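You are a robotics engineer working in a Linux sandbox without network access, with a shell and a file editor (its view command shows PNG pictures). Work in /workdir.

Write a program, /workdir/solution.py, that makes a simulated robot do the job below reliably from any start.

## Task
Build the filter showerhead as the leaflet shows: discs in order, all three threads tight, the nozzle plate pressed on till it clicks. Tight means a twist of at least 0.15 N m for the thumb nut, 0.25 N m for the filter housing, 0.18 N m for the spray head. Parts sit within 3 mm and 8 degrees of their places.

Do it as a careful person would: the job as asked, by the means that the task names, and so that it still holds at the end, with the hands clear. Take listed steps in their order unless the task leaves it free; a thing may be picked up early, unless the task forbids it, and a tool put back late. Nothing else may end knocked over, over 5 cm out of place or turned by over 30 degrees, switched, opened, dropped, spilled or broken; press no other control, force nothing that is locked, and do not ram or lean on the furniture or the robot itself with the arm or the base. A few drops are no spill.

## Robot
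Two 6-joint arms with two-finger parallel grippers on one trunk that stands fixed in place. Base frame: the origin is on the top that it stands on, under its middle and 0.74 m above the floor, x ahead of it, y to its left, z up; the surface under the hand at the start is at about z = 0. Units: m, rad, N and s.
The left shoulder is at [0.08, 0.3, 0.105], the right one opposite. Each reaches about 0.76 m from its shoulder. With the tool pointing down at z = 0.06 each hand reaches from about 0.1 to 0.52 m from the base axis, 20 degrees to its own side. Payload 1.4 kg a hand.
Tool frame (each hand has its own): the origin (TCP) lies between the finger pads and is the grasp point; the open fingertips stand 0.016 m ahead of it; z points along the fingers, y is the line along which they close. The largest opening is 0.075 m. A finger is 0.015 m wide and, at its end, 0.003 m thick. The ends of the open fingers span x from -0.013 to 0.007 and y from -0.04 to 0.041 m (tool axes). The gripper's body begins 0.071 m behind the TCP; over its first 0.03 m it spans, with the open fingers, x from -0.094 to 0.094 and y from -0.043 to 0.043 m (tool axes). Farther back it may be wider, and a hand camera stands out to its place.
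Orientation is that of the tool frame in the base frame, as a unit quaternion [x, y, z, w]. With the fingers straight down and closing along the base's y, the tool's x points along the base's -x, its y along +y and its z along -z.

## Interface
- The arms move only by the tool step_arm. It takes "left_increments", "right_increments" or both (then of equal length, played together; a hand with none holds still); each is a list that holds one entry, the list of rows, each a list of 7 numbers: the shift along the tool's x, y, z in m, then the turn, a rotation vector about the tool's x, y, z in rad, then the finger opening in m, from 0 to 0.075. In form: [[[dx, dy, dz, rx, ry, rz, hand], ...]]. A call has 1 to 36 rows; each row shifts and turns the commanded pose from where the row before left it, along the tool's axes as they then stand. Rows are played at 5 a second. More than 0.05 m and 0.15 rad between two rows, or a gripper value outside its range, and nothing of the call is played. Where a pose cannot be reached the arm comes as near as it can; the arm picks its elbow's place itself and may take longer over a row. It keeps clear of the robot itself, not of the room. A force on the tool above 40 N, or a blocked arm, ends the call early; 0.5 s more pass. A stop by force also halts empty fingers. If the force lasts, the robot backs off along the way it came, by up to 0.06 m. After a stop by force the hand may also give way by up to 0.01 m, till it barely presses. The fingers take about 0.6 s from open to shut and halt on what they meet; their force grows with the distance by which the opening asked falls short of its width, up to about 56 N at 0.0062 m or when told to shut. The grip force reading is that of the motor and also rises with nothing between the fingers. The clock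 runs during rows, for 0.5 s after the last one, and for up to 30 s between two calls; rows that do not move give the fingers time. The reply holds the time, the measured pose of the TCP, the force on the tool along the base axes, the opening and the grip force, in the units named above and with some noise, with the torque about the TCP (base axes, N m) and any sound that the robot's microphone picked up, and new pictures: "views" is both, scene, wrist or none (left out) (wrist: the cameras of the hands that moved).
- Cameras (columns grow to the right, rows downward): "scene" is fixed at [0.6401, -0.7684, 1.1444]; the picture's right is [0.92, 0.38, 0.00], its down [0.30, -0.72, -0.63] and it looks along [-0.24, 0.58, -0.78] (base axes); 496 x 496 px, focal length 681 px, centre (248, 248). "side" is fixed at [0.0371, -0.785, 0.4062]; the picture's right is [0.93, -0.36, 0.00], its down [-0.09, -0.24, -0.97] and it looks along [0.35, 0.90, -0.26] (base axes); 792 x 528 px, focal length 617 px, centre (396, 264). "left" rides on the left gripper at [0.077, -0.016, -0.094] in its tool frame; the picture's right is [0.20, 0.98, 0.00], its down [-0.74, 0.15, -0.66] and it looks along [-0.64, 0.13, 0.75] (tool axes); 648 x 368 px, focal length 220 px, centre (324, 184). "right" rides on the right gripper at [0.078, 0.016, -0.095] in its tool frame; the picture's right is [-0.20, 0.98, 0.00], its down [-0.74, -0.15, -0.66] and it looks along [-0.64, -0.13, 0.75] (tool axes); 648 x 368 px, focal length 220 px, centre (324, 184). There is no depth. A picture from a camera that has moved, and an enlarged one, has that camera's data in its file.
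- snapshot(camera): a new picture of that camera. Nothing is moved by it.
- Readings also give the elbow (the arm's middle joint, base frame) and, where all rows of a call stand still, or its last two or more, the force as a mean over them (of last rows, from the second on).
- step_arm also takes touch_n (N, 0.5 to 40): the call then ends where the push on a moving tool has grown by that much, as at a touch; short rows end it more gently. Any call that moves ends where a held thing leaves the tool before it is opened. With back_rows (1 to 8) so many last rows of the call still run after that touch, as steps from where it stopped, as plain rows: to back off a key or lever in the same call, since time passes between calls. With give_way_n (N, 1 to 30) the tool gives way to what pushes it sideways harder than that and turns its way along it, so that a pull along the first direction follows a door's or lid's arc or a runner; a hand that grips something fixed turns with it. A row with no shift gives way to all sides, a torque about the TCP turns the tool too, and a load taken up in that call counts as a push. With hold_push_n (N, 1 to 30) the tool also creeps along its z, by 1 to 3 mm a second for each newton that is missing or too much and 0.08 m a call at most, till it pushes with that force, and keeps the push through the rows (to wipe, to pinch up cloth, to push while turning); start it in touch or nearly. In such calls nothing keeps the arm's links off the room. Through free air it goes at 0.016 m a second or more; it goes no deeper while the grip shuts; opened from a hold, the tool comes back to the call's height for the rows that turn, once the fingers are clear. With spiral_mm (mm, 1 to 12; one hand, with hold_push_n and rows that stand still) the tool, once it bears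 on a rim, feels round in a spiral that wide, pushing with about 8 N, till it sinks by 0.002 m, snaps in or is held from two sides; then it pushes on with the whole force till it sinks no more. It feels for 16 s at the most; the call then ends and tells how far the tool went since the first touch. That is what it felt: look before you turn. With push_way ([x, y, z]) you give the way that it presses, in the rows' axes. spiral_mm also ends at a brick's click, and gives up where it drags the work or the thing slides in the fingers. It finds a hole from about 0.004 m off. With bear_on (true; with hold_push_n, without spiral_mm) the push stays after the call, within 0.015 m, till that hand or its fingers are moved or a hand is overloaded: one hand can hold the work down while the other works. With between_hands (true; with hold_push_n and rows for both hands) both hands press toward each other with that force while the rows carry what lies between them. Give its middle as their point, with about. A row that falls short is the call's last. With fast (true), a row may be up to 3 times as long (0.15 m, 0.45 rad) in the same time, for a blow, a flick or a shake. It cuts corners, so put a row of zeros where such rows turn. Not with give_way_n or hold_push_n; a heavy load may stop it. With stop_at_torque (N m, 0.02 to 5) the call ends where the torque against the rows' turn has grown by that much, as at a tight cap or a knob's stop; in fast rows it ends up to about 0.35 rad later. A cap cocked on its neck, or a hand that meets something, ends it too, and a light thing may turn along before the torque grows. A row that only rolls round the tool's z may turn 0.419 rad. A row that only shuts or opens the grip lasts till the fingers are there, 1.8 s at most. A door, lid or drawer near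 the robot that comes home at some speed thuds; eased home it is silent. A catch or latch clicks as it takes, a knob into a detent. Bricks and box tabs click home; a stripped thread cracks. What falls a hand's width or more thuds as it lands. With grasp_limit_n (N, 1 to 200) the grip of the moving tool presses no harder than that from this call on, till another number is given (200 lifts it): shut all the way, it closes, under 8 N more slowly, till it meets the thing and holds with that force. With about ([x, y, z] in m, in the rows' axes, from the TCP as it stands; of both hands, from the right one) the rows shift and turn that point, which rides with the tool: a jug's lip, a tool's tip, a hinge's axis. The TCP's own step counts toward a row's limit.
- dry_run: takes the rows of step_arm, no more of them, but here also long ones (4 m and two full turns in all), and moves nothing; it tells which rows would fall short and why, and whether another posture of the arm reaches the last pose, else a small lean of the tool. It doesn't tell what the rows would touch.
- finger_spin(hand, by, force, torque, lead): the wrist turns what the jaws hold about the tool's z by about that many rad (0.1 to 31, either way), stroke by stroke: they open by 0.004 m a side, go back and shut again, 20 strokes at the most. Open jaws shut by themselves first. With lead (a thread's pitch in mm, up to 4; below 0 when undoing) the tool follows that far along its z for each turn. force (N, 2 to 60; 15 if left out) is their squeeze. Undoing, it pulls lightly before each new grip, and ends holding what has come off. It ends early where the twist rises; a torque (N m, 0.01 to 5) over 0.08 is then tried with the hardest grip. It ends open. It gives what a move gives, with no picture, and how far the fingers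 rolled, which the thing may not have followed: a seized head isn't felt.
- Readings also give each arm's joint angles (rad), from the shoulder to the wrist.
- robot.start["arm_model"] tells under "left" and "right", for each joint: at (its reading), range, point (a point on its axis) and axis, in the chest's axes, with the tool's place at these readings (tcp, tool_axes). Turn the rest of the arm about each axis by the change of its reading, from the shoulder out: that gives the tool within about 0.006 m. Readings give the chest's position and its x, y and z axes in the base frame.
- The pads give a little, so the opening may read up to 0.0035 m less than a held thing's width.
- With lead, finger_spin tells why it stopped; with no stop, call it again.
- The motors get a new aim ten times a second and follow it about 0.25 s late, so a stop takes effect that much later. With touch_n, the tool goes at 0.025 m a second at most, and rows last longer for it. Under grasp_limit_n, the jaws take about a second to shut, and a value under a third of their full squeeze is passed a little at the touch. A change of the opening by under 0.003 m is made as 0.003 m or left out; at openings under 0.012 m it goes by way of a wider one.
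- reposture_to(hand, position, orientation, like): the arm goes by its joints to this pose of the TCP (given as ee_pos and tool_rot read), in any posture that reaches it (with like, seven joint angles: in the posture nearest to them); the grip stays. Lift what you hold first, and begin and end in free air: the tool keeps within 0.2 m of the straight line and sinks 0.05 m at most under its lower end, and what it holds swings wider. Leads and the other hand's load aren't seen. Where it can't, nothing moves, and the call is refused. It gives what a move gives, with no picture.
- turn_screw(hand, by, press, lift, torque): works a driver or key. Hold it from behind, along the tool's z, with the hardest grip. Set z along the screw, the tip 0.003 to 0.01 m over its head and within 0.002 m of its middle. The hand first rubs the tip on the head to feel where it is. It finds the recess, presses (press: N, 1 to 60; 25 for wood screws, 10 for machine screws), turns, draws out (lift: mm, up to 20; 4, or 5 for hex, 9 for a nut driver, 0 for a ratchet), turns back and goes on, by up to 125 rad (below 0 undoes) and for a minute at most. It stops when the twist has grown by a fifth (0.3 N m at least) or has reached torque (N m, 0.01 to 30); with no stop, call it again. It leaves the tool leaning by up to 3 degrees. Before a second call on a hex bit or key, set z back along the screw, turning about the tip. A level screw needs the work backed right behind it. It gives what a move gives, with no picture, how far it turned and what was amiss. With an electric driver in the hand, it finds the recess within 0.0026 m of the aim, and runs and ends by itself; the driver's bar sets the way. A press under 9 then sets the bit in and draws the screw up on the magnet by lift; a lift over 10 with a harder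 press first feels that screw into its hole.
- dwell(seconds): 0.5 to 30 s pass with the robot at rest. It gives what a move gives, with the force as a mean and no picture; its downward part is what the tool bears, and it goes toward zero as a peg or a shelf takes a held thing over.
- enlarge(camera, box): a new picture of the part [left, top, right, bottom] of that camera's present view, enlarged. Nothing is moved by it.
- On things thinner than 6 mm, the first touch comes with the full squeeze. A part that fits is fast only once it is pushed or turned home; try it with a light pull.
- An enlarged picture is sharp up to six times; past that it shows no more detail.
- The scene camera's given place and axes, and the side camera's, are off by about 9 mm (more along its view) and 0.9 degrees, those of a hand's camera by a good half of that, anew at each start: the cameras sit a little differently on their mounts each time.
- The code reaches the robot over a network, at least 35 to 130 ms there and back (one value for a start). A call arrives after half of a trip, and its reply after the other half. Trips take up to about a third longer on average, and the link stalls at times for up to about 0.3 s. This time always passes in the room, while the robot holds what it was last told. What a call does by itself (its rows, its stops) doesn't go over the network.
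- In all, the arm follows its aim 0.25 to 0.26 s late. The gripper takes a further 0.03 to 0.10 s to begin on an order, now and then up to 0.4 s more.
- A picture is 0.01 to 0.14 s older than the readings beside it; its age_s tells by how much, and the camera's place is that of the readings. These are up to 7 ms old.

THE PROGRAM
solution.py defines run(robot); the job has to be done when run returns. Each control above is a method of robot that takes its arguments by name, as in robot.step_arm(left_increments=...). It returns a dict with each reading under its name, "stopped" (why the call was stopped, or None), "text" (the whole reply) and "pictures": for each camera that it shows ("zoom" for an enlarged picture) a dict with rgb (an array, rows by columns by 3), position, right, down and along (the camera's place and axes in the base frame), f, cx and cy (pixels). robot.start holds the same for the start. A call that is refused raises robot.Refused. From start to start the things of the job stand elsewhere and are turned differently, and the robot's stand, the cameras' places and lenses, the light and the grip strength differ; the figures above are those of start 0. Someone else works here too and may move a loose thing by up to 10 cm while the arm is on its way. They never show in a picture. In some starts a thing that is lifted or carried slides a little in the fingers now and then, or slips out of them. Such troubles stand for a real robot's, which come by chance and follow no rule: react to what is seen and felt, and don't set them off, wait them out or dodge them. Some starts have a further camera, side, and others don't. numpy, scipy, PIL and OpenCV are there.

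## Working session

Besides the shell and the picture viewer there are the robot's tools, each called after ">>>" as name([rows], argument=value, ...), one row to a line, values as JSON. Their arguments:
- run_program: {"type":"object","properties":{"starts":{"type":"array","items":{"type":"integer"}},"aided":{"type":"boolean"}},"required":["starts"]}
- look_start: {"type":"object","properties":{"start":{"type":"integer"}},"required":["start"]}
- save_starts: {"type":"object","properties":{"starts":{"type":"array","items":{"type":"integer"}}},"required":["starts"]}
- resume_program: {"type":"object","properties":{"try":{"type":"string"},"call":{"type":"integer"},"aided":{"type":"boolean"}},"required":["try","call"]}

Start 0 reads:
t: 0.0
left_ee_pos: [0.3922, 0.2965, 0.1151]
left_tool_rot: [-0.002, 1.0, -0.001, -0.011]
left_ft_force: [0.5, 0.3, -0.1]
left_moment: [-0.04, -0.02, -0.01]
left_gripper_width: 0.075
left_grasp_force: 0.0
left_joint angles: [0.009, 0.429, 0.0, 1.344, 1.391, 1.569, 0.01]
left_elbow: [0.19, 0.299, 0.345]
right_ee_pos: [0.3975, -0.2956, 0.1302]
right_tool_rot: [0.0, 1.0, 0.004, 0.003]
right_ft_force: [-0.4, 0.5, -0.7]
right_moment: [0.01, 0.0, 0.02]
right_gripper_width: 0.075
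right_grasp_force: 0.0
right_joint angles: [0.009, 0.426, 0.0, 1.285, 1.424, 1.564, 0.009]
right_elbow: [0.1889, -0.2991, 0.3451]
chest position: [-0.0001, -0.0001, 0.1048]
chest axes: [[1.0, 0.0, 0.0], [0.0, 1.0, 0.0], [0.0, 0.0, 1.0]]
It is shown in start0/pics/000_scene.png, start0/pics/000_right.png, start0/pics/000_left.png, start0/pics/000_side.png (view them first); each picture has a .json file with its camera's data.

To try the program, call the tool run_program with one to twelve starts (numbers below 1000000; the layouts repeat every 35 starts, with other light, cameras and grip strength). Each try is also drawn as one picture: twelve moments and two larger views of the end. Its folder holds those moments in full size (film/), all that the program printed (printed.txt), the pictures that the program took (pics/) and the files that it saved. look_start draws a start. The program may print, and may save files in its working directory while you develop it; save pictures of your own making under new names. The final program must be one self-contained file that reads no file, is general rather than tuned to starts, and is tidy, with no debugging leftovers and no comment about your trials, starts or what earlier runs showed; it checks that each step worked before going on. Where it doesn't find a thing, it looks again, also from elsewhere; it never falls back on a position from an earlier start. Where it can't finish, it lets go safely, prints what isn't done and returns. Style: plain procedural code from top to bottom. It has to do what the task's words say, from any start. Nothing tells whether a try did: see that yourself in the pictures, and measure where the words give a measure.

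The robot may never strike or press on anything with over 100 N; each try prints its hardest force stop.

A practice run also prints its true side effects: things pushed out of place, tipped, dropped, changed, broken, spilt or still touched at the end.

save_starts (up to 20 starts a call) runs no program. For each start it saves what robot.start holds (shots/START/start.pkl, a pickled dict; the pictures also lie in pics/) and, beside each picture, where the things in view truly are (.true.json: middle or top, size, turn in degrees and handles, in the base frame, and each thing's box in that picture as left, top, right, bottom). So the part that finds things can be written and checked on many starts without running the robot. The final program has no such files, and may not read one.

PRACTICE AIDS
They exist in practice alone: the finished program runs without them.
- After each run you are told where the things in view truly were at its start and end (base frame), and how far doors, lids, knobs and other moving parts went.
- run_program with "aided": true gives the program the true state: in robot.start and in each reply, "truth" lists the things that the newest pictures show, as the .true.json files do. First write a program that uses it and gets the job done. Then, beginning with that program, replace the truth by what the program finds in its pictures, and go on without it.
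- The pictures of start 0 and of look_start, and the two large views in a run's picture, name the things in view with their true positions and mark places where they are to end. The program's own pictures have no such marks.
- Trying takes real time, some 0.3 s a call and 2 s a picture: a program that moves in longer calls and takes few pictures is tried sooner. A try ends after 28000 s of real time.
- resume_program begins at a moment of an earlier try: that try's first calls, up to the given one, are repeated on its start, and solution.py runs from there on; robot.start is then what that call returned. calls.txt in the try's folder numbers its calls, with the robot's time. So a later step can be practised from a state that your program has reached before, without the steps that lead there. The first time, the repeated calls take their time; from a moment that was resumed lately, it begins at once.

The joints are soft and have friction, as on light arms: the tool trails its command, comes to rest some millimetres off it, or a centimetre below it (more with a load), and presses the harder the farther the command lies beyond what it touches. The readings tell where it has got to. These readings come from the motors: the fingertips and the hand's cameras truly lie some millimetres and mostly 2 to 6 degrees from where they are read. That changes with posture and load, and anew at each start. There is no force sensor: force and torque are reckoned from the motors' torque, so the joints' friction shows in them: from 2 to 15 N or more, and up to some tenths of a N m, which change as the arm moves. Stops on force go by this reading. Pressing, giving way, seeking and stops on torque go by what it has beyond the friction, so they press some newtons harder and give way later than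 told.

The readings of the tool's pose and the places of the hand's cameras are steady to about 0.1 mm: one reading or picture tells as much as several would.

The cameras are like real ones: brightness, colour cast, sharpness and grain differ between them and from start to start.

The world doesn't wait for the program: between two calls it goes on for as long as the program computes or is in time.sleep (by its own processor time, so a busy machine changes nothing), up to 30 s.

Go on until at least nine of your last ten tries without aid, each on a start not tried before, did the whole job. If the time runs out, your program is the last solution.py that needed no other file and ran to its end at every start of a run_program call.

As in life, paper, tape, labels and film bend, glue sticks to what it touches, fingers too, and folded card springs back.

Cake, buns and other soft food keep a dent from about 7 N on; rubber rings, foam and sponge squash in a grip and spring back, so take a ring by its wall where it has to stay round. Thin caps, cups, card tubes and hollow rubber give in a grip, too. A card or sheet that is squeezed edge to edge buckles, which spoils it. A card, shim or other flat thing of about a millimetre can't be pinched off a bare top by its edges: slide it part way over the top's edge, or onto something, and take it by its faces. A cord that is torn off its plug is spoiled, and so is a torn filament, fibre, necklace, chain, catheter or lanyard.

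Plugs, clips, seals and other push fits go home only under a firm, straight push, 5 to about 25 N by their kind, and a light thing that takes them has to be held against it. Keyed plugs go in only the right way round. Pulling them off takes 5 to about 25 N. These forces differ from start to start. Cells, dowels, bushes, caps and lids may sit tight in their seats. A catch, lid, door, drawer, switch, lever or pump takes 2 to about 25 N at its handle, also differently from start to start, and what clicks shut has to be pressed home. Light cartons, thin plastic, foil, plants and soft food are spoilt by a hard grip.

```bash
cd /workdir; ls -laR . | head -50; cat start0/pics/*.json | head -200; nproc; free -g; python3 -V; pip list 2>/dev/null
```

```text
.:
total 16
drwxr-xr-x  4 agent agent 4096 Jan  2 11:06 .
drwxr-xr-x 22 root  root  4096 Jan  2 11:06 ..
drwxr-xr-x  2 agent agent 4096 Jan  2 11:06 pics
drwxr-xr-x  3 agent agent 4096 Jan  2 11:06 start0

./pics:
total 8
drwxr-xr-x 2 agent agent 4096 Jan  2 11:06 .
drwxr-xr-x 4 agent agent 4096 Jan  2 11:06 ..

./start0:
total 12
drwxr-xr-x 3 agent agent 4096 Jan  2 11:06 .
drwxr-xr-x 4 agent agent 4096 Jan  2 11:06 ..
drwxr-xr-x 2 agent agent 4096 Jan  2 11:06 pics

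./start0/pics:
total 1604
drwxr-xr-x 2 agent agent   4096 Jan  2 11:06 .
drwxr-xr-x 3 agent agent   4096 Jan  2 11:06 ..
-rw-r--r-- 1 agent agent    197 Jan  1  1970 000_left.json
-rw-r--r-- 1 agent agent 344390 Jan  1  1970 000_left.png
-rw-r--r-- 1 agent agent    197 Jan  1  1970 000_right.json
-rw-r--r-- 1 agent agent 294706 Jan  1  1970 000_right.png
-rw-r--r-- 1 agent agent    198 Jan  1  1970 000_scene.json
-rw-r--r-- 1 agent agent 392740 Jan  1  1970 000_scene.png
-rw-r--r-- 1 agent agent    197 Jan  1  1970 000_side.json
-rw-r--r-- 1 agent agent 581072 Jan  1  1970 000_side.png
{"position": [0.3172, 0.2795, 0.2111], "right": [-0.2046, 0.9788, 0.0065], "down": [0.754, 0.1534, 0.6387], "along": [0.6242, 0.1356, -0.7694], "f": 219.8, "cx": 324.0, "cy": 184.0, "age_s": 0.027}{"position": [0.3204, -0.2809, 0.226], "right": [0.2042, 0.9789, 0.0115], "down": [0.7352, -0.161, 0.6585], "along": [0.6464, -0.126, -0.7525], "f": 219.8, "cx": 324.0, "cy": 184.0, "age_s": 0.049}{"position": [0.6401, -0.7684, 1.1444], "right": [0.9236, 0.3834, 0.0], "down": [0.2981, -0.7181, -0.6289], "along": [-0.2411, 0.5808, -0.7775], "f": 681.4, "cx": 248.0, "cy": 248.0, "age_s": 0.027}{"position": [0.0371, -0.785, 0.4062], "right": [0.9326, -0.3609, 0.0], "down": [-0.0927, -0.2395, -0.9664], "along": [0.3488, 0.9013, -0.2569], "f": 616.9, "cx": 396.0, "cy": 264.0, "age_s": 0.04}2
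               total        used        free      shared  buff/cache   available
Mem:               3           0           3           0           0           3
Swap:              0           0           0
Python 3.13.15
```

View /workdir/start0/pics/000_scene.png

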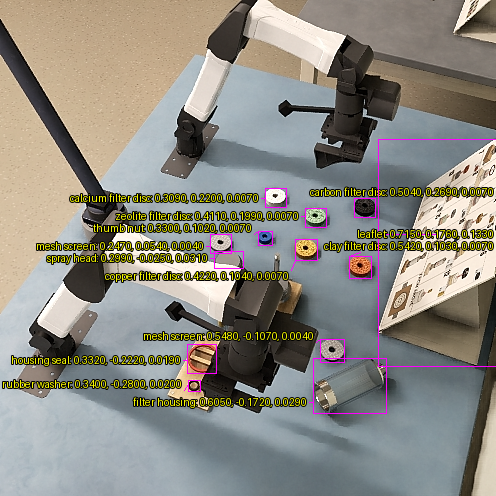

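View /workdir/start0/pics/000_right.png

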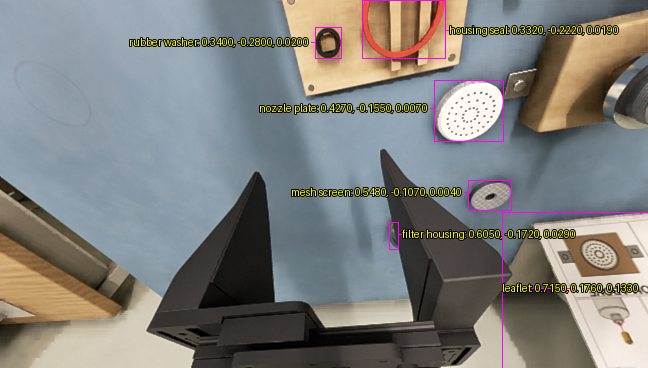

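View /workdir/start0/pics/000_left.png

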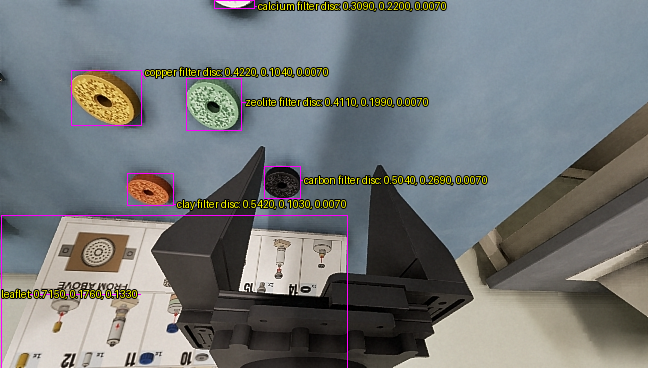

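View /workdir/start0/pics/000_side.png

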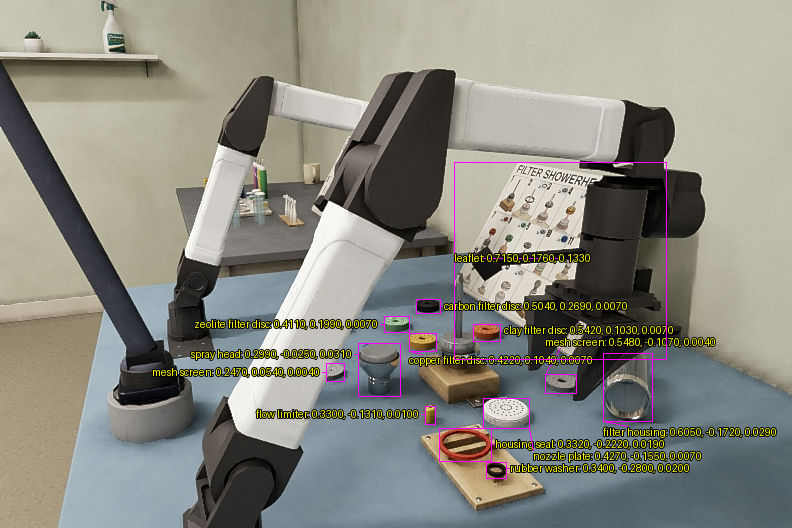

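>>> save_starts(starts=[0,1,2,3,4,5,6,7,8,9,10,11,12,13,14,15,16,17,18,19])

```text
shots/0: start.pkl, pics/000_scene.true.json, pics/000_right.true.json, pics/000_left.true.json, pics/000_side.true.json
shots/1: start.pkl, pics/000_scene.true.json, pics/000_right.true.json, pics/000_left.true.json, pics/000_side.true.json
shots/2: start.pkl, pics/000_scene.true.json, pics/000_right.true.json, pics/000_left.true.json, pics/000_side.true.json
shots/3: start.pkl, pics/000_scene.true.json, pics/000_right.true.json, pics/000_left.true.json, pics/000_side.true.json
shots/4: start.pkl, pics/000_scene.true.json, pics/000_right.true.json, pics/000_left.true.json, pics/000_side.true.json
shots/5: start.pkl, pics/000_scene.true.json, pics/000_right.true.json, pics/000_left.true.json, pics/000_side.true.json
shots/6: start.pkl, pics/000_scene.true.json, pics/000_right.true.json, pics/000_left.true.json, pics/000_side.true.json
shots/7: start.pkl, pics/000_scene.true.json, pics/000_right.true.json, pics/000_left.true.json, pics/000_side.true.json
shots/8: start.pkl, pics/000_scene.true.json, pics/000_right.true.json, pics/000_left.true.json, pics/000_side.true.json
shots/9: start.pkl, pics/000_scene.true.json, pics/000_right.true.json, pics/000_left.true.json, pics/000_side.true.json
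shots/10: start.pkl, pics/000_scene.true.json, pics/000_right.true.json, pics/000_left.true.json, pics/000_side.true.json
shots/11: start.pkl, pics/000_scene.true.json, pics/000_right.true.json, pics/000_left.true.json, pics/000_side.true.json
shots/12: start.pkl, pics/000_scene.true.json, pics/000_right.true.json, pics/000_left.true.json, pics/000_side.true.json
shots/13: start.pkl, pics/000_scene.true.json, pics/000_right.true.json, pics/000_left.true.json, pics/000_side.true.json
shots/14: start.pkl, pics/000_scene.true.json, pics/000_right.true.json, pics/000_left.true.json, pics/000_side.true.json
shots/15: start.pkl, pics/000_scene.true.json, pics/000_right.true.json, pics/000_left.true.json, pics/000_side.true.json
shots/16: start.pkl, pics/000_scene.true.json, pics/000_right.true.json, pics/000_left.true.json, pics/000_side.true.json
shots/17: start.pkl, pics/000_scene.true.json, pics/000_right.true.json, pics/000_left.true.json, pics/000_side.true.json
shots/18: start.pkl, pics/000_scene.true.json, pics/000_right.true.json, pics/000_left.true.json, pics/000_side.true.json
shots/19: start.pkl, pics/000_scene.true.json, pics/000_right.true.json, pics/000_left.true.json, pics/000_side.true.json
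```

>>> look_start(start=1)

```text
t: 0.0
left_ee_pos: [0.398, 0.2955, 0.1172]
left_tool_rot: [-0.001, 1.0, -0.004, -0.003]
left_ft_force: [0.5, -0.4, 0.5]
left_moment: [-0.03, 0.05, 0.0]
left_gripper_width: 0.075
left_grasp_force: 0.0
left_joint angles: [0.009, 0.435, 0.0, 1.326, 1.386, 1.564, 0.009]
left_elbow: [0.191, 0.299, 0.3449]
right_ee_pos: [0.3977, -0.2952, 0.124]
right_tool_rot: [0.0, 1.0, 0.004, -0.007]
right_ft_force: [-1.2, 0.4, -1.3]
right_moment: [0.01, -0.01, -0.01]
right_gripper_width: 0.075
right_grasp_force: 0.2
right_joint angles: [0.009, 0.445, 0.0, 1.285, 1.426, 1.564, 0.009]
right_elbow: [0.1941, -0.299, 0.3429]
chest position: [-0.0001, -0.0001, 0.1051]
chest axes: [[1.0, 0.0, 0.0], [0.0, 1.0, 0.0], [0.0, 0.0, 1.0]]
pictures: runs/002_start1/pics/000_scene.png, runs/002_start1/pics/000_right.png, runs/002_start1/pics/000_left.png, runs/002_start1/pics/000_side.png
```

```bash
cd /workdir; ls shots/0/pics runs/002_start1/*; for c in scene side left right; do echo $c; cat shots/0/pics/000_$c.true.json; echo; done; python3 -c "
import pickle
s=pickle.load(open('shots/0/start.pkl','rb'))
for k,v in s.items():
    if k=='pictures':
        for c,p in v.items(): print(c,{a:(b if a!='rgb' else b.shape) for a,b in p.items()})
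    else: print(k,repr(v))
"; python3 -c "
import numpy,scipy,cv2,PIL;print(numpy.__version__,scipy.__version__,cv2.__version__,PIL.__version__)"; python3 -c "import matplotlib"; python3 -c "import torch"; python3 -c "import sklearn"; which gcc g++ cc
```

```text
runs/002_start1/pics:
000_left.json
000_left.png
000_right.json
000_right.png
000_scene.json
000_scene.png
000_side.json
000_side.png

shots/0/pics:
000_left.json
000_left.png
000_left.true.json
000_right.json
000_right.png
000_right.true.json
000_scene.json
000_scene.png
000_scene.true.json
000_side.json
000_side.png
000_side.true.json
scene
{"time_s": 0.0, "things": [{"name": "housing seal", "centre": [0.332, -0.222, 0.019], "size": [0.059, 0.059, 0.005], "yaw": -85.0, "tilt": 1, "foot_top_z": [0.016, 0.023], "box": [187, 344, 216, 373]}, {"name": "mesh screen", "centre": [0.548, -0.107, 0.004], "size": [0.046, 0.046, 0.008], "yaw": 136.0, "tilt": 0, "foot_top_z": [0.0, 0.008], "box": [320, 339, 344, 362]}, {"name": "copper filter disc", "centre": [0.422, 0.104, 0.007], "size": [0.046, 0.046, 0.013], "yaw": -140.0, "tilt": 0, "foot_top_z": [0.0, 0.013], "box": [295, 239, 317, 260]}, {"name": "calcium filter disc", "centre": [0.309, 0.22, 0.007], "size": [0.046, 0.046, 0.013], "yaw": 124.0, "tilt": 0, "foot_top_z": [0.0, 0.013], "box": [265, 188, 286, 207]}, {"name": "carbon filter disc", "centre": [0.504, 0.269, 0.007], "size": [0.046, 0.046, 0.013], "yaw": 155.0, "tilt": 0, "foot_top_z": [0.0, 0.013], "box": [354, 198, 375, 217]}, {"name": "clay filter disc", "centre": [0.542, 0.103, 0.007], "size": [0.046, 0.046, 0.013], "yaw": 165.0, "tilt": 0, "foot_top_z": [0.0, 0.013], "box": [349, 256, 371, 278]}, {"name": "zeolite filter disc", "centre": [0.411, 0.199, 0.007], "size": [0.046, 0.046, 0.013], "yaw": 30.0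, "tilt": 0, "foot_top_z": [0.0, 0.013], "box": [305, 208, 326, 227]}, {"name": "mesh screen", "centre": [0.247, 0.054, 0.004], "size": [0.046, 0.046, 0.008], "yaw": -2.0, "tilt": 0, "foot_top_z": [0.0, 0.008], "box": [210, 234, 231, 253]}, {"name": "flow limiter", "centre": [0.33, -0.131, 0.01], "size": [0.013, 0.013, 0.02], "yaw": 85.0, "tilt": 0, "foot_top_z": [0.0, 0.021]}, {"name": "rubber washer", "centre": [0.34, -0.28, 0.02], "size": [0.021, 0.02, 0.005], "yaw": -90.0, "tilt": 0, "foot_top_z": [0.017, 0.022], "box": [188, 380, 200, 391]}, {"name": "thumb nut", "centre": [0.33, 0.102, 0.007], "size": [0.028, 0.028, 0.013], "yaw": -65.0, "tilt": 0, "foot_top_z": [0.0, 0.013], "box": [258, 231, 272, 245]}, {"name": "filter housing", "centre": [0.605, -0.172, 0.029], "size": [0.058, 0.058, 0.131], "yaw": 79.0, "tilt": 90, "foot_top_z": [0.0, 0.058], "box": [313, 358, 386, 413]}, {"name": "spray head", "centre": [0.299, -0.025, 0.031], "size": [0.058, 0.058, 0.062], "yaw": 76.0, "tilt": 0, "foot_top_z": [0.0, 0.063], "box": [214, 251, 243, 268]}, {"name": "nozzle plate", "centre": [0.427, -0.155, 0.007], "size": [0.058, 0.058, 0.013], "yaw": -76.0, "tilt": 0, "foot_top_z": [0.0, 0.013]}, {"name": "leaflet", "centre": [0.715, 0.176, 0.133], "size": [0.42, 0.193, 0.265], "yaw": -90.0, "tilt": 0, "foot_top_z": [0.0, 0.265], "box": [378, 139, 496, 366]}]}
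side
{"time_s": 0.0, "things": [{"name": "housing seal", "centre": [0.332, -0.222, 0.019], "size": [0.059, 0.059, 0.005], "yaw": -85.0, "tilt": 1, "foot_top_z": [0.016, 0.023], "box": [439, 428, 491, 461]}, {"name": "mesh screen", "centre": [0.548, -0.107, 0.004], "size": [0.046, 0.046, 0.008], "yaw": 136.0, "tilt": 0, "foot_top_z": [0.0, 0.008], "box": [545, 374, 576, 393]}, {"name": "copper filter disc", "centre": [0.422, 0.104, 0.007], "size": [0.046, 0.046, 0.013], "yaw": -140.0, "tilt": 0, "foot_top_z": [0.0, 0.013], "box": [409, 333, 436, 351]}, {"name": "calcium filter disc", "centre": [0.309, 0.22, 0.007], "size": [0.046, 0.046, 0.013], "yaw": 124.0, "tilt": 0, "foot_top_z": [0.0, 0.013]}, {"name": "carbon filter disc", "centre": [0.504, 0.269, 0.007], "size": [0.046, 0.046, 0.013], "yaw": 155.0, "tilt": 0, "foot_top_z": [0.0, 0.013], "box": [416, 299, 440, 313]}, {"name": "clay filter disc", "centre": [0.542, 0.103, 0.007], "size": [0.046, 0.046, 0.013], "yaw": 165.0, "tilt": 0, "foot_top_z": [0.0, 0.013], "box": [473, 324, 500, 341]}, {"name": "zeolite filter disc", "centre": [0.411, 0.199, 0.007], "size": [0.046, 0.046, 0.013], "yaw": 30.0, "tilt": 0, "foot_top_z": [0.0, 0.013], "box": [384, 316, 409, 332]}, {"name": "mesh screen", "centre": [0.247, 0.054, 0.004], "size": [0.046, 0.046, 0.008], "yaw": -2.0, "tilt": 0, "foot_top_z": [0.0, 0.008], "box": [326, 363, 344, 381]}, {"name": "flow limiter", "centre": [0.33, -0.131, 0.01], "size": [0.013, 0.013, 0.02], "yaw": 85.0, "tilt": 0, "foot_top_z": [0.0, 0.021], "box": [425, 406, 435, 424]}, {"name": "rubber washer", "centre": [0.34, -0.28, 0.02], "size": [0.021, 0.02, 0.005], "yaw": -90.0, "tilt": 0, "foot_top_z": [0.017, 0.022], "box": [486, 462, 506, 478]}, {"name": "thumb nut", "centre": [0.33, 0.102, 0.007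], "size": [0.028, 0.028, 0.013], "yaw": -65.0, "tilt": 0, "foot_top_z": [0.0, 0.013]}, {"name": "filter housing", "centre": [0.605, -0.172, 0.029], "size": [0.058, 0.058, 0.131], "yaw": 79.0, "tilt": 90, "foot_top_z": [0.0, 0.058], "box": [603, 353, 652, 421]}, {"name": "spray head", "centre": [0.299, -0.025, 0.031], "size": [0.058, 0.058, 0.062], "yaw": 76.0, "tilt": 0, "foot_top_z": [0.0, 0.063], "box": [358, 343, 400, 396]}, {"name": "nozzle plate", "centre": [0.427, -0.155, 0.007], "size": [0.058, 0.058, 0.013], "yaw": -76.0, "tilt": 0, "foot_top_z": [0.0, 0.013], "box": [483, 398, 529, 428]}, {"name": "leaflet", "centre": [0.715, 0.176, 0.133], "size": [0.42, 0.193, 0.265], "yaw": -90.0, "tilt": 0, "foot_top_z": [0.0, 0.265], "box": [454, 162, 666, 359]}]}
left
{"time_s": 0.0, "things": [{"name": "housing seal", "centre": [0.332, -0.222, 0.019], "size": [0.059, 0.059, 0.005], "yaw": -85.0, "tilt": 1, "foot_top_z": [0.016, 0.023]}, {"name": "mesh screen", "centre": [0.548, -0.107, 0.004], "size": [0.046, 0.046, 0.008], "yaw": 136.0, "tilt": 0, "foot_top_z": [0.0, 0.008]}, {"name": "copper filter disc", "centre": [0.422, 0.104, 0.007], "size": [0.046, 0.046, 0.013], "yaw": -140.0, "tilt": 0, "foot_top_z": [0.0, 0.013], "box": [71, 70, 141, 125]}, {"name": "calcium filter disc", "centre": [0.309, 0.22, 0.007], "size": [0.046, 0.046, 0.013], "yaw": 124.0, "tilt": 0, "foot_top_z": [0.0, 0.013], "box": [214, 0, 254, 8]}, {"name": "carbon filter disc", "centre": [0.504, 0.269, 0.007], "size": [0.046, 0.046, 0.013], "yaw": 155.0, "tilt": 0, "foot_top_z": [0.0, 0.013], "box": [264, 166, 300, 198]}, {"name": "clay filter disc", "centre": [0.542, 0.103, 0.007], "size": [0.046, 0.046, 0.013], "yaw": 165.0, "tilt": 0, "foot_top_z": [0.0, 0.013], "box": [127, 173, 173, 205]}, {"name":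 "zeolite filter disc", "centre": [0.411, 0.199, 0.007], "size": [0.046, 0.046, 0.013], "yaw": 30.0, "tilt": 0, "foot_top_z": [0.0, 0.013], "box": [186, 78, 241, 130]}, {"name": "mesh screen", "centre": [0.247, 0.054, 0.004], "size": [0.046, 0.046, 0.008], "yaw": -2.0, "tilt": 0, "foot_top_z": [0.0, 0.008]}, {"name": "flow limiter", "centre": [0.33, -0.131, 0.01], "size": [0.013, 0.013, 0.02], "yaw": 85.0, "tilt": 0, "foot_top_z": [0.0, 0.021]}, {"name": "rubber washer", "centre": [0.34, -0.28, 0.02], "size": [0.021, 0.02, 0.005], "yaw": -90.0, "tilt": 0, "foot_top_z": [0.017, 0.022]}, {"name": "thumb nut", "centre": [0.33, 0.102, 0.007], "size": [0.028, 0.028, 0.013], "yaw": -65.0, "tilt": 0, "foot_top_z": [0.0, 0.013]}, {"name": "filter housing", "centre": [0.605, -0.172, 0.029], "size": [0.058, 0.058, 0.131], "yaw": 79.0, "tilt": 90, "foot_top_z": [0.0, 0.058]}, {"name": "spray head", "centre": [0.299, -0.025, 0.031], "size": [0.058, 0.058, 0.062], "yaw": 76.0, "tilt": 0, "foot_top_z": [0.0, 0.063]}, {"name": "nozzle plate", "centre": [0.427, -0.155, 0.007], "size": [0.058, 0.058, 0.013], "yaw": -76.0, "tilt": 0, "foot_top_z": [0.0, 0.013]}, {"name": "leaflet", "centre": [0.715, 0.176, 0.133], "size": [0.42, 0.193, 0.265], "yaw": -90.0, "tilt": 0, "foot_top_z": [0.0, 0.265], "box": [1, 215, 347, 368]}]}
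right
{"time_s": 0.0, "things": [{"name": "housing seal", "centre": [0.332, -0.222, 0.019], "size": [0.059, 0.059, 0.005], "yaw": -85.0, "tilt": 1, "foot_top_z": [0.016, 0.023], "box": [362, 0, 445, 58]}, {"name": "mesh screen", "centre": [0.548, -0.107, 0.004], "size": [0.046, 0.046, 0.008], "yaw": 136.0, "tilt": 0, "foot_top_z": [0.0, 0.008], "box": [468, 180, 511, 210]}, {"name": "copper filter disc", "centre": [0.422, 0.104, 0.007], "size": [0.046, 0.046, 0.013], "yaw": -140.0, "tilt": 0, "foot_top_z": [0.0, 0.013]}, {"name": "calcium filter disc", "centre": [0.309, 0.22, 0.007], "size": [0.046, 0.046, 0.013], "yaw": 124.0, "tilt": 0, "foot_top_z": [0.0, 0.013]}, {"name": "carbon filter disc", "centre": [0.504, 0.269, 0.007], "size": [0.046, 0.046, 0.013], "yaw": 155.0, "tilt": 0, "foot_top_z": [0.0, 0.013]}, {"name": "clay filter disc", "centre": [0.542, 0.103, 0.007], "size": [0.046, 0.046, 0.013], "yaw": 165.0, "tilt": 0, "foot_top_z": [0.0, 0.013]}, {"name": "zeolite filter disc", "centre": [0.411, 0.199, 0.007], "size": [0.046, 0.046, 0.013], "yaw": 30.0, "tilt": 0, "foot_top_z": [0.0, 0.013]}, {"name": "mesh screen", "centre": [0.247, 0.054, 0.004], "size": [0.046, 0.046, 0.008], "yaw": -2.0, "tilt": 0, "foot_top_z": [0.0, 0.008]}, {"name": "flow limiter", "centre": [0.33, -0.131, 0.01], "size": [0.013, 0.013, 0.02], "yaw": 85.0, "tilt": 0, "foot_top_z": [0.0, 0.021]}, {"name": "rubber washer", "centre": [0.34, -0.28, 0.02], "size": [0.021, 0.02, 0.005], "yaw": -90.0, "tilt": 0, "foot_top_z": [0.017, 0.022], "box": [315, 27, 341, 58]}, {"name": "thumb nut", "centre": [0.33, 0.102, 0.007], "size": [0.028, 0.028, 0.013], "yaw": -65.0, "tilt": 0, "foot_top_z": [0.0, 0.013]}, {"name": "filter housing", "centre": [0.605, -0.172, 0.029], "size": [0.058, 0.058, 0.131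], "yaw": 79.0, "tilt": 90, "foot_top_z": [0.0, 0.058], "box": [389, 222, 398, 249]}, {"name": "spray head", "centre": [0.299, -0.025, 0.031], "size": [0.058, 0.058, 0.062], "yaw": 76.0, "tilt": 0, "foot_top_z": [0.0, 0.063]}, {"name": "nozzle plate", "centre": [0.427, -0.155, 0.007], "size": [0.058, 0.058, 0.013], "yaw": -76.0, "tilt": 0, "foot_top_z": [0.0, 0.013], "box": [434, 80, 503, 141]}, {"name": "leaflet", "centre": [0.715, 0.176, 0.133], "size": [0.42, 0.193, 0.265], "yaw": -90.0, "tilt": 0, "foot_top_z": [0.0, 0.265], "box": [502, 212, 648, 368]}]}
stopped None
text 't: 0.0\nleft_ee_pos: [0.3922, 0.2965, 0.1151]\nleft_tool_rot: [-0.002, 1.0, -0.001, -0.011]\nleft_ft_force: [0.5, 0.3, -0.1]\nleft_moment: [-0.04, -0.02, -0.01]\nleft_gripper_width: 0.075\nleft_grasp_force: 0.0\nleft_joint angles: [0.009, 0.429, 0.0, 1.344, 1.391, 1.569, 0.01]\nleft_elbow: [0.19, 0.299, 0.345]\nright_ee_pos: [0.3975, -0.2956, 0.1302]\nright_tool_rot: [0.0, 1.0, 0.004, 0.003]\nright_ft_force: [-0.4, 0.5, -0.7]\nright_moment: [0.01, 0.0, 0.02]\nright_gripper_width: 0.075\nright_grasp_force: 0.0\nright_joint angles: [0.009, 0.426, 0.0, 1.285, 1.424, 1.564, 0.009]\nright_elbow: [0.1889, -0.2991, 0.3451]\nchest position: [-0.0001, -0.0001, 0.1048]\nchest axes: [[1.0, 0.0, 0.0], [0.0, 1.0, 0.0], [0.0, 0.0, 1.0]]'
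t 0.0
left_ee_pos [0.3922, 0.2965, 0.1151]
left_tool_rot [-0.002, 1.0, -0.001, -0.011]
left_ft_force [0.5, 0.3, -0.1]
left_moment [-0.04, -0.02, -0.01]
left_gripper_width 0.075
left_grasp_force 0.0
left_joint angles [0.009, 0.429, 0.0, 1.344, 1.391, 1.569, 0.01]
left_elbow [0.19, 0.299, 0.345]
right_ee_pos [0.3975, -0.2956, 0.1302]
right_tool_rot [0.0, 1.0, 0.004, 0.003]
right_ft_force [-0.4, 0.5, -0.7]
right_moment [0.01, 0.0, 0.02]
right_gripper_width 0.075
right_grasp_force 0.0
right_joint angles [0.009, 0.426, 0.0, 1.285, 1.424, 1.564, 0.009]
right_elbow [0.1889, -0.2991, 0.3451]
chest position [-0.0001, -0.0001, 0.1048]
chest axes [[1.0, 0.0, 0.0], [0.0, 1.0, 0.0], [0.0, 0.0, 1.0]]
scene {'position': array([ 0.6401, -0.7684,  1.1444]), 'right': array([0.9236, 0.3834, 0.    ]), 'down': array([ 0.2981, -0.7181, -0.6289]), 'along': array([-0.2411,  0.5808, -0.7775]), 'f': 681.4, 'cx': 248.0, 'cy': 248.0, 'age_s': 0.027, 'rgb': (496, 496, 3)}
right {'position': array([ 0.3204, -0.2809,  0.226 ]), 'right': array([0.2042, 0.9789, 0.0115]), 'down': array([ 0.7352, -0.161 ,  0.6585]), 'along': array([ 0.6464, -0.126 , -0.7525]), 'f': 219.8, 'cx': 324.0, 'cy': 184.0, 'age_s': 0.049, 'rgb': (368, 648, 3)}
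left {'position': array([0.3172, 0.2795, 0.2111]), 'right': array([-0.2046,  0.9788,  0.0065]), 'down': array([0.754 , 0.1534, 0.6387]), 'along': array([ 0.6242,  0.1356, -0.7694]), 'f': 219.8, 'cx': 324.0, 'cy': 184.0, 'age_s': 0.027, 'rgb': (368, 648, 3)}
side {'position': array([ 0.0371, -0.785 ,  0.4062]), 'right': array([ 0.9326, -0.3609,  0.    ]), 'down': array([-0.0927, -0.2395, -0.9664]), 'along': array([ 0.3488,  0.9013, -0.2569]), 'f': 616.9, 'cx': 396.0, 'cy': 264.0, 'age_s': 0.04, 'rgb': (528, 792, 3)}
arm_model {'left': {'at': [0.0082, 0.42935, 0.0, 1.34443, 1.39085, 1.56905, 0.01117], 'range': [[-2.58309, 3.01942], [-1.53589, 2.05949], [0.0, 0.0], [0.03491, 3.05433], [-1.53589, 1.53589], [0.03491, 3.10669], [-2.05949, 2.05949]], 'point': [[0.06, 0.3, -0.0409], [0.08, 0.2998, 0.0], [0.08, 0.2998, 0.0], [0.1899, 0.2989, 0.2401], [0.442, 0.2968, 0.2494], [0.4797, 0.2965, 0.1745], [0.4394, 0.2968, 0.1402]], 'axis': [[0.0, 0.0, -1.0], [0.0082, 1.0, 0.0], [0.0, 0.0, 0.0], [0.0082, 1.0, 0.0], [0.0082, 1.0, 0.0], [0.9997, -0.0082, -0.0231], [0.0231, 0.0015, 0.9997]], 'slides': [False, False, False, False, False, False, False], 'tcp': [0.3924, 0.2965, 0.0102], 'tool_axes': [[-0.9997, -0.0029, 0.0231], [-0.0029, 1.0, -0.0014], [-0.0231, -0.0015, -0.9997]]}, 'right': {'at': [0.0082, 0.42569, 0.0, 1.28491, 1.42489, 1.56329, 0.00855], 'range': [[-2.58309, 3.01942], [-1.53589, 2.05949], [0.0, 0.0], [0.03491, 3.05433], [-1.53589, 1.53589], [0.03491, 3.10669], [-2.05949, 2.05949]], 'point': [[0.06, -0.3, -0.0409], [0.08, -0.2998, 0.0], [0.08, -0.2998, 0.0], [0.189, -0.2989, 0.2405], [0.44, -0.2969, 0.2658], [0.4799, -0.2966, 0.192], [0.4406, -0.2966, 0.1565]], 'axis': [[0.0, 0.0, 1.0], [-0.0081, 1.0, 0.0], [0.0, 0.0, 0.0], [-0.0081, 1.0, 0.0], [-0.0081, 1.0, 0.0], [-1.0,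 -0.0081, -0.0062], [0.0061, 0.0076, -1.0]], 'slides': [False, False, False, False, False, False, False], 'tcp': [0.3974, -0.2956, 0.0252], 'tool_axes': [[-1.0, 0.0003, -0.0061], [0.0003, 1.0, 0.0076], [0.0061, 0.0076, -1.0]]}}
2.3.5 1.16.1 4.12.0 12.3.0Traceback (most recent call last):
  File "<string>", line 1, in <module>
    import matplotlib
ModuleNotFoundError: No module named 'matplotlib'
Traceback (most recent call last):
  File "<string>", line 1, in <module>
    import torch
ModuleNotFoundError: No module named 'torch'
Traceback (most recent call last):
  File "<string>", line 1, in <module>
    import sklearn
ModuleNotFoundError: No module named 'sklearn'
which: no gcc in (/usr/local/sbin:/usr/local/bin:/usr/sbin:/usr/bin:/sbin:/bin)
which: no g++ in (/usr/local/sbin:/usr/local/bin:/usr/sbin:/usr/bin:/sbin:/bin)
which: no cc in (/usr/local/sbin:/usr/local/bin:/usr/sbin:/usr/bin:/sbin:/bin)
```

View /workdir/runs/002_start1/pics/000_scene.png

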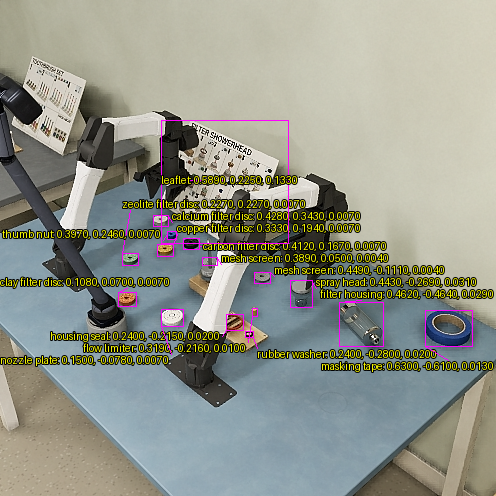

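View /workdir/runs/002_start1/pics/000_side.png

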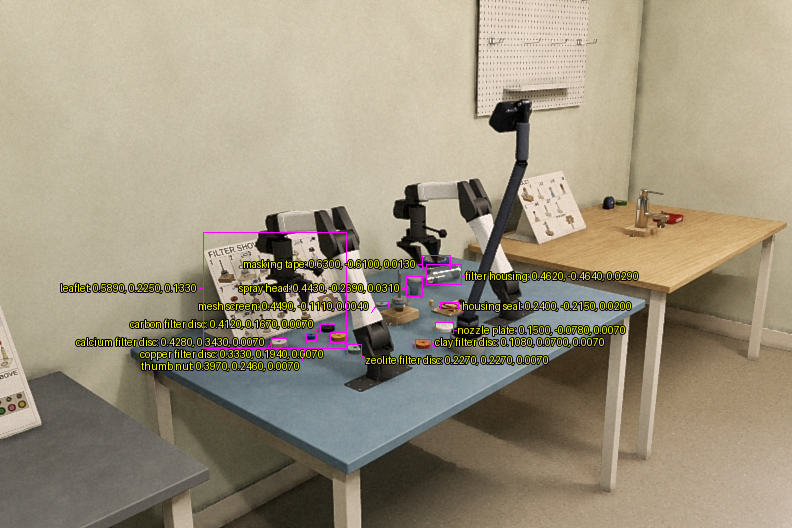

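>>> save_starts(starts=[20,21,22,23,24,25,26,27,28,29,30,31,32,33,34])

```text
shots/20: start.pkl, pics/000_scene.true.json, pics/000_right.true.json, pics/000_left.true.json, pics/000_side.true.json
shots/21: start.pkl, pics/000_scene.true.json, pics/000_right.true.json, pics/000_left.true.json, pics/000_side.true.json
shots/22: start.pkl, pics/000_scene.true.json, pics/000_right.true.json, pics/000_left.true.json, pics/000_side.true.json
shots/23: start.pkl, pics/000_scene.true.json, pics/000_right.true.json, pics/000_left.true.json, pics/000_side.true.json
shots/24: start.pkl, pics/000_scene.true.json, pics/000_right.true.json, pics/000_left.true.json, pics/000_side.true.json
shots/25: start.pkl, pics/000_scene.true.json, pics/000_right.true.json, pics/000_left.true.json, pics/000_side.true.json
shots/26: start.pkl, pics/000_scene.true.json, pics/000_right.true.json, pics/000_left.true.json, pics/000_side.true.json
shots/27: start.pkl, pics/000_scene.true.json, pics/000_right.true.json, pics/000_left.true.json, pics/000_side.true.json
shots/28: start.pkl, pics/000_scene.true.json, pics/000_right.true.json, pics/000_left.true.json, pics/000_side.true.json
shots/29: start.pkl, pics/000_scene.true.json, pics/000_right.true.json, pics/000_left.true.json, pics/000_side.true.json
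shots/30: start.pkl, pics/000_scene.true.json, pics/000_right.true.json, pics/000_left.true.json, pics/000_side.true.json
shots/31: start.pkl, pics/000_scene.true.json, pics/000_right.true.json, pics/000_left.true.json, pics/000_side.true.json
shots/32: start.pkl, pics/000_scene.true.json, pics/000_right.true.json, pics/000_left.true.json, pics/000_side.true.json
shots/33: start.pkl, pics/000_scene.true.json, pics/000_right.true.json, pics/000_left.true.json, pics/000_side.true.json
shots/34: start.pkl, pics/000_scene.true.json, pics/000_right.true.json, pics/000_left.true.json, pics/000_side.true.json
```

```bash
cd /workdir; cat > solution.py <<'E'
import numpy as np
from PIL import Image
def run(robot):
    print(robot.start.keys())
    print(dir(robot))
    print(robot.start.get('truth'))
    r=robot.enlarge(camera='scene',box=[170,115,300,245])
    print(r['text']); print({k:v for k,v in r['pictures']['zoom'].items() if k!='rgb'}, r['pictures']['zoom']['rgb'].shape)
    r=robot.enlarge(camera='scene',box=[170,115,253,198])
    print(r['text']); print({k:v for k,v in r['pictures']['zoom'].items() if k!='rgb'}, r['pictures']['zoom']['rgb'].shape)
    r=robot.enlarge(camera='left',box=[0,184,324,368])
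    print(r['text']); print({k:v for k,v in r['pictures']['zoom'].items() if k!='rgb'}, r['pictures']['zoom']['rgb'].shape)
    r=robot.enlarge(camera='side',box=[200,230,350,350])
    print(r['text']); print({k:v for k,v in r['pictures']['zoom'].items() if k!='rgb'}, r['pictures']['zoom']['rgb'].shape)
E
```

```text
(no output)
```

>>> run_program(starts=[1], aided=true)

```text
start 1: the program ran to its end; ended at 1 s after 4 calls; force stops 0; side effects: none; picture: runs/004_start1/film.png
truly, at the start (base frame, m): housing seal middle [0.24, -0.215, 0.02], turned -90.0 degrees; mesh screen middle [0.389, 0.05, 0.004], turned -146.0 degrees; copper filter disc middle [0.333, 0.194, 0.007], turned 17.0 degrees; calcium filter disc middle [0.428, 0.343, 0.007], turned 17.0 degrees; carbon filter disc middle [0.412, 0.167, 0.007], turned -112.0 degrees; clay filter disc middle [0.108, 0.07, 0.007], turned -76.0 degrees; zeolite filter disc middle [0.227, 0.227, 0.007], turned 176.0 degrees; mesh screen middle [0.449, -0.111, 0.004], turned 86.0 degrees; flow limiter middle [0.319, -0.216, 0.01], turned 46.0 degrees; rubber washer middle [0.24, -0.28, 0.02], turned -90.0 degrees; thumb nut middle [0.397, 0.246, 0.007], turned -84.0 degrees; filter housing middle [0.462, -0.464, 0.029], turned -77.0 degrees; spray head middle [0.443, -0.269, 0.031], turned 107.0 degrees; nozzle plate middle [0.15, -0.078, 0.007], turned -151.0 degrees; leaflet middle [0.589, 0.225, 0.133], turned -91.0 degrees; masking tape middle [0.63, -0.61, 0.013], turned -95.0 degrees
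truly, at the end (base frame, m): housing seal middle [0.24, -0.215, 0.02], turned -90.0 degrees; mesh screen middle [0.389, 0.05, 0.004], turned -146.0 degrees; copper filter disc middle [0.333, 0.194, 0.007], turned 17.0 degrees; calcium filter disc middle [0.428, 0.343, 0.007], turned 17.0 degrees; carbon filter disc middle [0.412, 0.167, 0.007], turned -112.0 degrees; clay filter disc middle [0.108, 0.07, 0.007], turned -76.0 degrees; zeolite filter disc middle [0.227, 0.227, 0.007], turned 176.0 degrees; mesh screen middle [0.449, -0.111, 0.004], turned 86.0 degrees; flow limiter middle [0.319, -0.216, 0.01], turned 46.0 degrees; rubber washer middle [0.24, -0.28, 0.02], turned -90.0 degrees; thumb nut middle [0.397, 0.246, 0.007], turned -84.0 degrees; filter housing middle [0.462, -0.464, 0.029], turned -77.0 degrees; spray head middle [0.443, -0.269, 0.031], turned 107.0 degrees; nozzle plate middle [0.15, -0.078, 0.007], turned -151.0 degrees; leaflet middle [0.589, 0.225, 0.133], turned -91.0 degrees; masking tape middle [0.63, -0.61, 0.013], turned -95.0 degrees
tilt': 0, 'foot_top_z': [0.0, 0.013]}, {'name': 'mesh screen', 'centre': [0.449, -0.111, 0.004], 'size': [0.046, 0.046, 0.008], 'yaw': 86.0, 'tilt': 0, 'foot_top_z': [0.0, 0.008]}, {'name': 'flow limiter', 'centre': [0.319, -0.216, 0.01], 'size': [0.013, 0.013, 0.02], 'yaw': 46.0, 'tilt': 0, 'foot_top_z': [0.0, 0.021]}, {'name': 'rubber washer', 'centre': [0.24, -0.28, 0.02], 'size': [0.021, 0.02, 0.005], 'yaw': -90.0, 'tilt': 0, 'foot_top_z': [0.017, 0.022]}, {'name': 'thumb nut', 'centre': [0.397, 0.246, 0.007], 'size': [0.028, 0.028, 0.013], 'yaw': -84.0, 'tilt': 0, 'foot_top_z': [0.0, 0.013]}, {'name': 'filter housing', 'centre': [0.462, -0.464, 0.029], 'size': [0.058, 0.058, 0.131], 'yaw': -77.0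, 'tilt': 90, 'foot_top_z': [0.0, 0.058]}, {'name': 'spray head', 'centre': [0.443, -0.269, 0.031], 'size': [0.058, 0.058, 0.062], 'yaw': 107.0, 'tilt': 0, 'foot_top_z': [0.0, 0.063]}, {'name': 'nozzle plate', 'centre': [0.15, -0.078, 0.007], 'size': [0.058, 0.058, 0.013], 'yaw': -151.0, 'tilt': 0, 'foot_top_z': [0.0, 0.013]}, {'name': 'leaflet', 'centre': [0.589, 0.225, 0.133], 'size': [0.42, 0.193, 0.265], 'yaw': -91.0, 'tilt': 0, 'foot_top_z': [0.0, 0.265]}, {'name': 'masking tape', 'centre': [0.63, -0.61, 0.013], 'size': [0.112, 0.112, 0.025], 'yaw': -95.0, 'tilt': 0, 'foot_top_z': [0.0, 0.025]}]
3.82 times; it has an f, cx and cy of its own
{'position': array([-0.6652, -1.2468,  1.156 ]), 'right': array([ 0.7348, -0.6782,  0.    ]), 'down': array([-0.3656, -0.3962, -0.8422]), 'along': array([ 0.5712,  0.6189, -0.5391]), 'f': 2599.7, 'cx': 297.6, 'cy': 507.4, 'age_s': 0.022} (496, 496, 3)
5.98 times; it has an f, cx and cy of its own
{'position': array([-0.6652, -1.2468,  1.156 ]), 'right': array([ 0.7348, -0.6782,  0.    ]), 'down': array([-0.3656, -0.3962, -0.8422]), 'along': array([ 0.5712,  0.6189, -0.5391]), 'f': 4071.8, 'cx': 466.1, 'cy': 794.8, 'age_s': 0.042} (496, 496, 3)
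2.00 times; it has an f, cx and cy of its own
{'position': array([0.3198, 0.279 , 0.2126]), 'right': array([-0.203 ,  0.9792, -0.0052]), 'down': array([0.7408, 0.1571, 0.6531]), 'along': array([ 0.6403,  0.1287, -0.7573]), 'f': 439.7, 'cx': 648.0, 'cy': 0.0, 'age_s': 0.038} (368, 648, 3)
4.40 times; it has an f, cx and cy of its own
{'position': array([-1.1778,  1.5531,  0.8116]), 'right': array([-0.7242, -0.6896,  0.    ]), 'down': array([-0.1872,  0.1966, -0.9625]), 'along': array([ 0.6637, -0.697 , -0.2714]), 'f': 3191.5, 'cx': 928.4, 'cy': 149.6, 'age_s': 0.034} (528, 792, 3)
```

```bash
cd /workdir; ls -R runs/004_start1; head -c 1500 runs/004_start1/printed.txt; cat runs/004_start1/calls.txt; python3 - <<'E'
from PIL import Image
import glob
fs=[f'shots/{i}/pics/000_scene.png' for i in range(35)]
for k in range(3):
    W=Image.new('RGB',(496*4,496*3))
    for j,f in enumerate(fs[k*12:k*12+12]):
        im=Image.open(f); print(f,im.size,Image.open(f.replace('scene','side')).size,Image.open(f.replace('scene','left')).size)
        W.paste(im,((j%4)*496,(j//4)*496))
    W.save(f'pics/scenes{k}.png')
E
```

```text
runs/004_start1:
calls.txt
film
film.png
pics
printed.txt
solution.py

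runs/004_start1/film:
00_0s.png
01_0s.png
02_0s.png
03_0s.png
04_0s.png
05_0s.png
06_1s.png
07_1s.png
08_1s.png
09_1s.png
10_1s.png
11_1s.png

runs/004_start1/pics:
000_left.json
000_left.png
000_right.json
000_right.png
000_scene.json
000_scene.png
000_side.json
000_side.png
001_zoom.json
001_zoom.png
002_zoom.json
002_zoom.png
003_zoom.json
003_zoom.png
004_zoom.json
004_zoom.png
dict_keys(['stopped', 'text', 't', 'left_ee_pos', 'left_tool_rot', 'left_ft_force', 'left_moment', 'left_gripper_width', 'left_grasp_force', 'left_joint angles', 'left_elbow', 'right_ee_pos', 'right_tool_rot', 'right_ft_force', 'right_moment', 'right_gripper_width', 'right_grasp_force', 'right_joint angles', 'right_elbow', 'chest position', 'chest axes', 'truth', 'pictures', 'arm_model'])
['Refused', '__class__', '__copy__', '__deepcopy__', '__delattr__', '__dict__', '__dir__', '__doc__', '__eq__', '__firstlineno__', '__format__', '__ge__', '__getattr__', '__getattribute__', '__getstate__', '__gt__', '__hash__', '__init__', '__init_subclass__', '__le__', '__lt__', '__module__', '__ne__', '__new__', '__reduce__', '__reduce_ex__', '__repr__', '__setattr__', '__sizeof__', '__static_attributes__', '__str__', '__subclasshook__', '__weakref__', '_answer', '_n', 'start']
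[{'name': 'housing seal', 'centre': [0.24, -0.215, 0.02], 'size': [0.059, 0.059, 0.005], 'yaw': -90.0, 'tilt': 0, 'foot_top_z': [0.017, 0.022]}, {'name': 'mesh screen', 'centre': [0.389, 0.05, 0.004], 'size': [0.046, 0.046, 0.008], 'yaw': -146.0, 'tilt': 0, 'foot_top_z': [0.0, 0.008]}, {'name': 'copper filter disc', 'centre': [0.333, 0.194, 0.007], 'size': [0.046, 0.046, 0.013], 'yaw': 17.0, 'tilt': 0, 'foot_top_z': [0.0, 0.013]}, {'name': 'calcium filter disc', 'centre': [0.428, 0.343, 0.007], 'size': [0.046, 0.046, 0.013], 'yaw': 17.0, 'tilt': 0, 'foot_top_z': [0.0, 0.013]}, {'name': 'carbon filter disc', 'centre'1 0.1 s enlarge
2 0.2 s enlarge
3 0.3 s enlarge
4 0.5 s enlarge
shots/0/pics/000_scene.png (496, 496) (792, 528) (648, 368)
shots/1/pics/000_scene.png (496, 496) (792, 528) (648, 368)
shots/2/pics/000_scene.png (496, 496) (792, 528) (648, 368)
shots/3/pics/000_scene.png (496, 496) (792, 528) (648, 368)
shots/4/pics/000_scene.png (496, 496) (792, 528) (648, 368)
shots/5/pics/000_scene.png (496, 496) (792, 528) (648, 368)
shots/6/pics/000_scene.png (496, 496) (792, 528) (648, 368)
shots/7/pics/000_scene.png (496, 496) (792, 528) (648, 368)
shots/8/pics/000_scene.png (496, 496) (792, 528) (648, 368)
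shots/9/pics/000_scene.png (496, 496) (792, 528) (648, 368)
shots/10/pics/000_scene.png (496, 496) (792, 528) (648, 368)
shots/11/pics/000_scene.png (496, 496) (792, 528) (648, 368)
shots/12/pics/000_scene.png (496, 496) (792, 528) (648, 368)
shots/13/pics/000_scene.png (496, 496) (792, 528) (648, 368)
shots/14/pics/000_scene.png (496, 496) (792, 528) (648, 368)
shots/15/pics/000_scene.png (496, 496) (792, 528) (648, 368)
shots/16/pics/000_scene.png (496, 496) (792, 528) (648, 368)
shots/17/pics/000_scene.png (496, 496) (792, 528) (648, 368)
shots/18/pics/000_scene.png (496, 496) (792, 528) (648, 368)
shots/19/pics/000_scene.png (496, 496) (792, 528) (648, 368)
shots/20/pics/000_scene.png (496, 496) (792, 528) (648, 368)
shots/21/pics/000_scene.png (496, 496) (792, 528) (648, 368)
shots/22/pics/000_scene.png (496, 496) (792, 528) (648, 368)
shots/23/pics/000_scene.png (496, 496) (792, 528) (648, 368)
shots/24/pics/000_scene.png (496, 496) (792, 528) (648, 368)
shots/25/pics/000_scene.png (496, 496) (792, 528) (648, 368)
shots/26/pics/000_scene.png (496, 496) (792, 528) (648, 368)
shots/27/pics/000_scene.png (496, 496) (792, 528) (648, 368)
shots/28/pics/000_scene.png (496, 496) (792, 528) (648, 368)
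shots/29/pics/000_scene.png (496, 496) (792, 528) (648, 368)
shots/30/pics/000_scene.png (496, 496) (792, 528) (648, 368)
shots/31/pics/000_scene.png (496, 496) (792, 528) (648, 368)
shots/32/pics/000_scene.png (496, 496) (792, 528) (648, 368)
shots/33/pics/000_scene.png (496, 496) (792, 528) (648, 368)
shots/34/pics/000_scene.png (496, 496) (792, 528) (648, 368)
```

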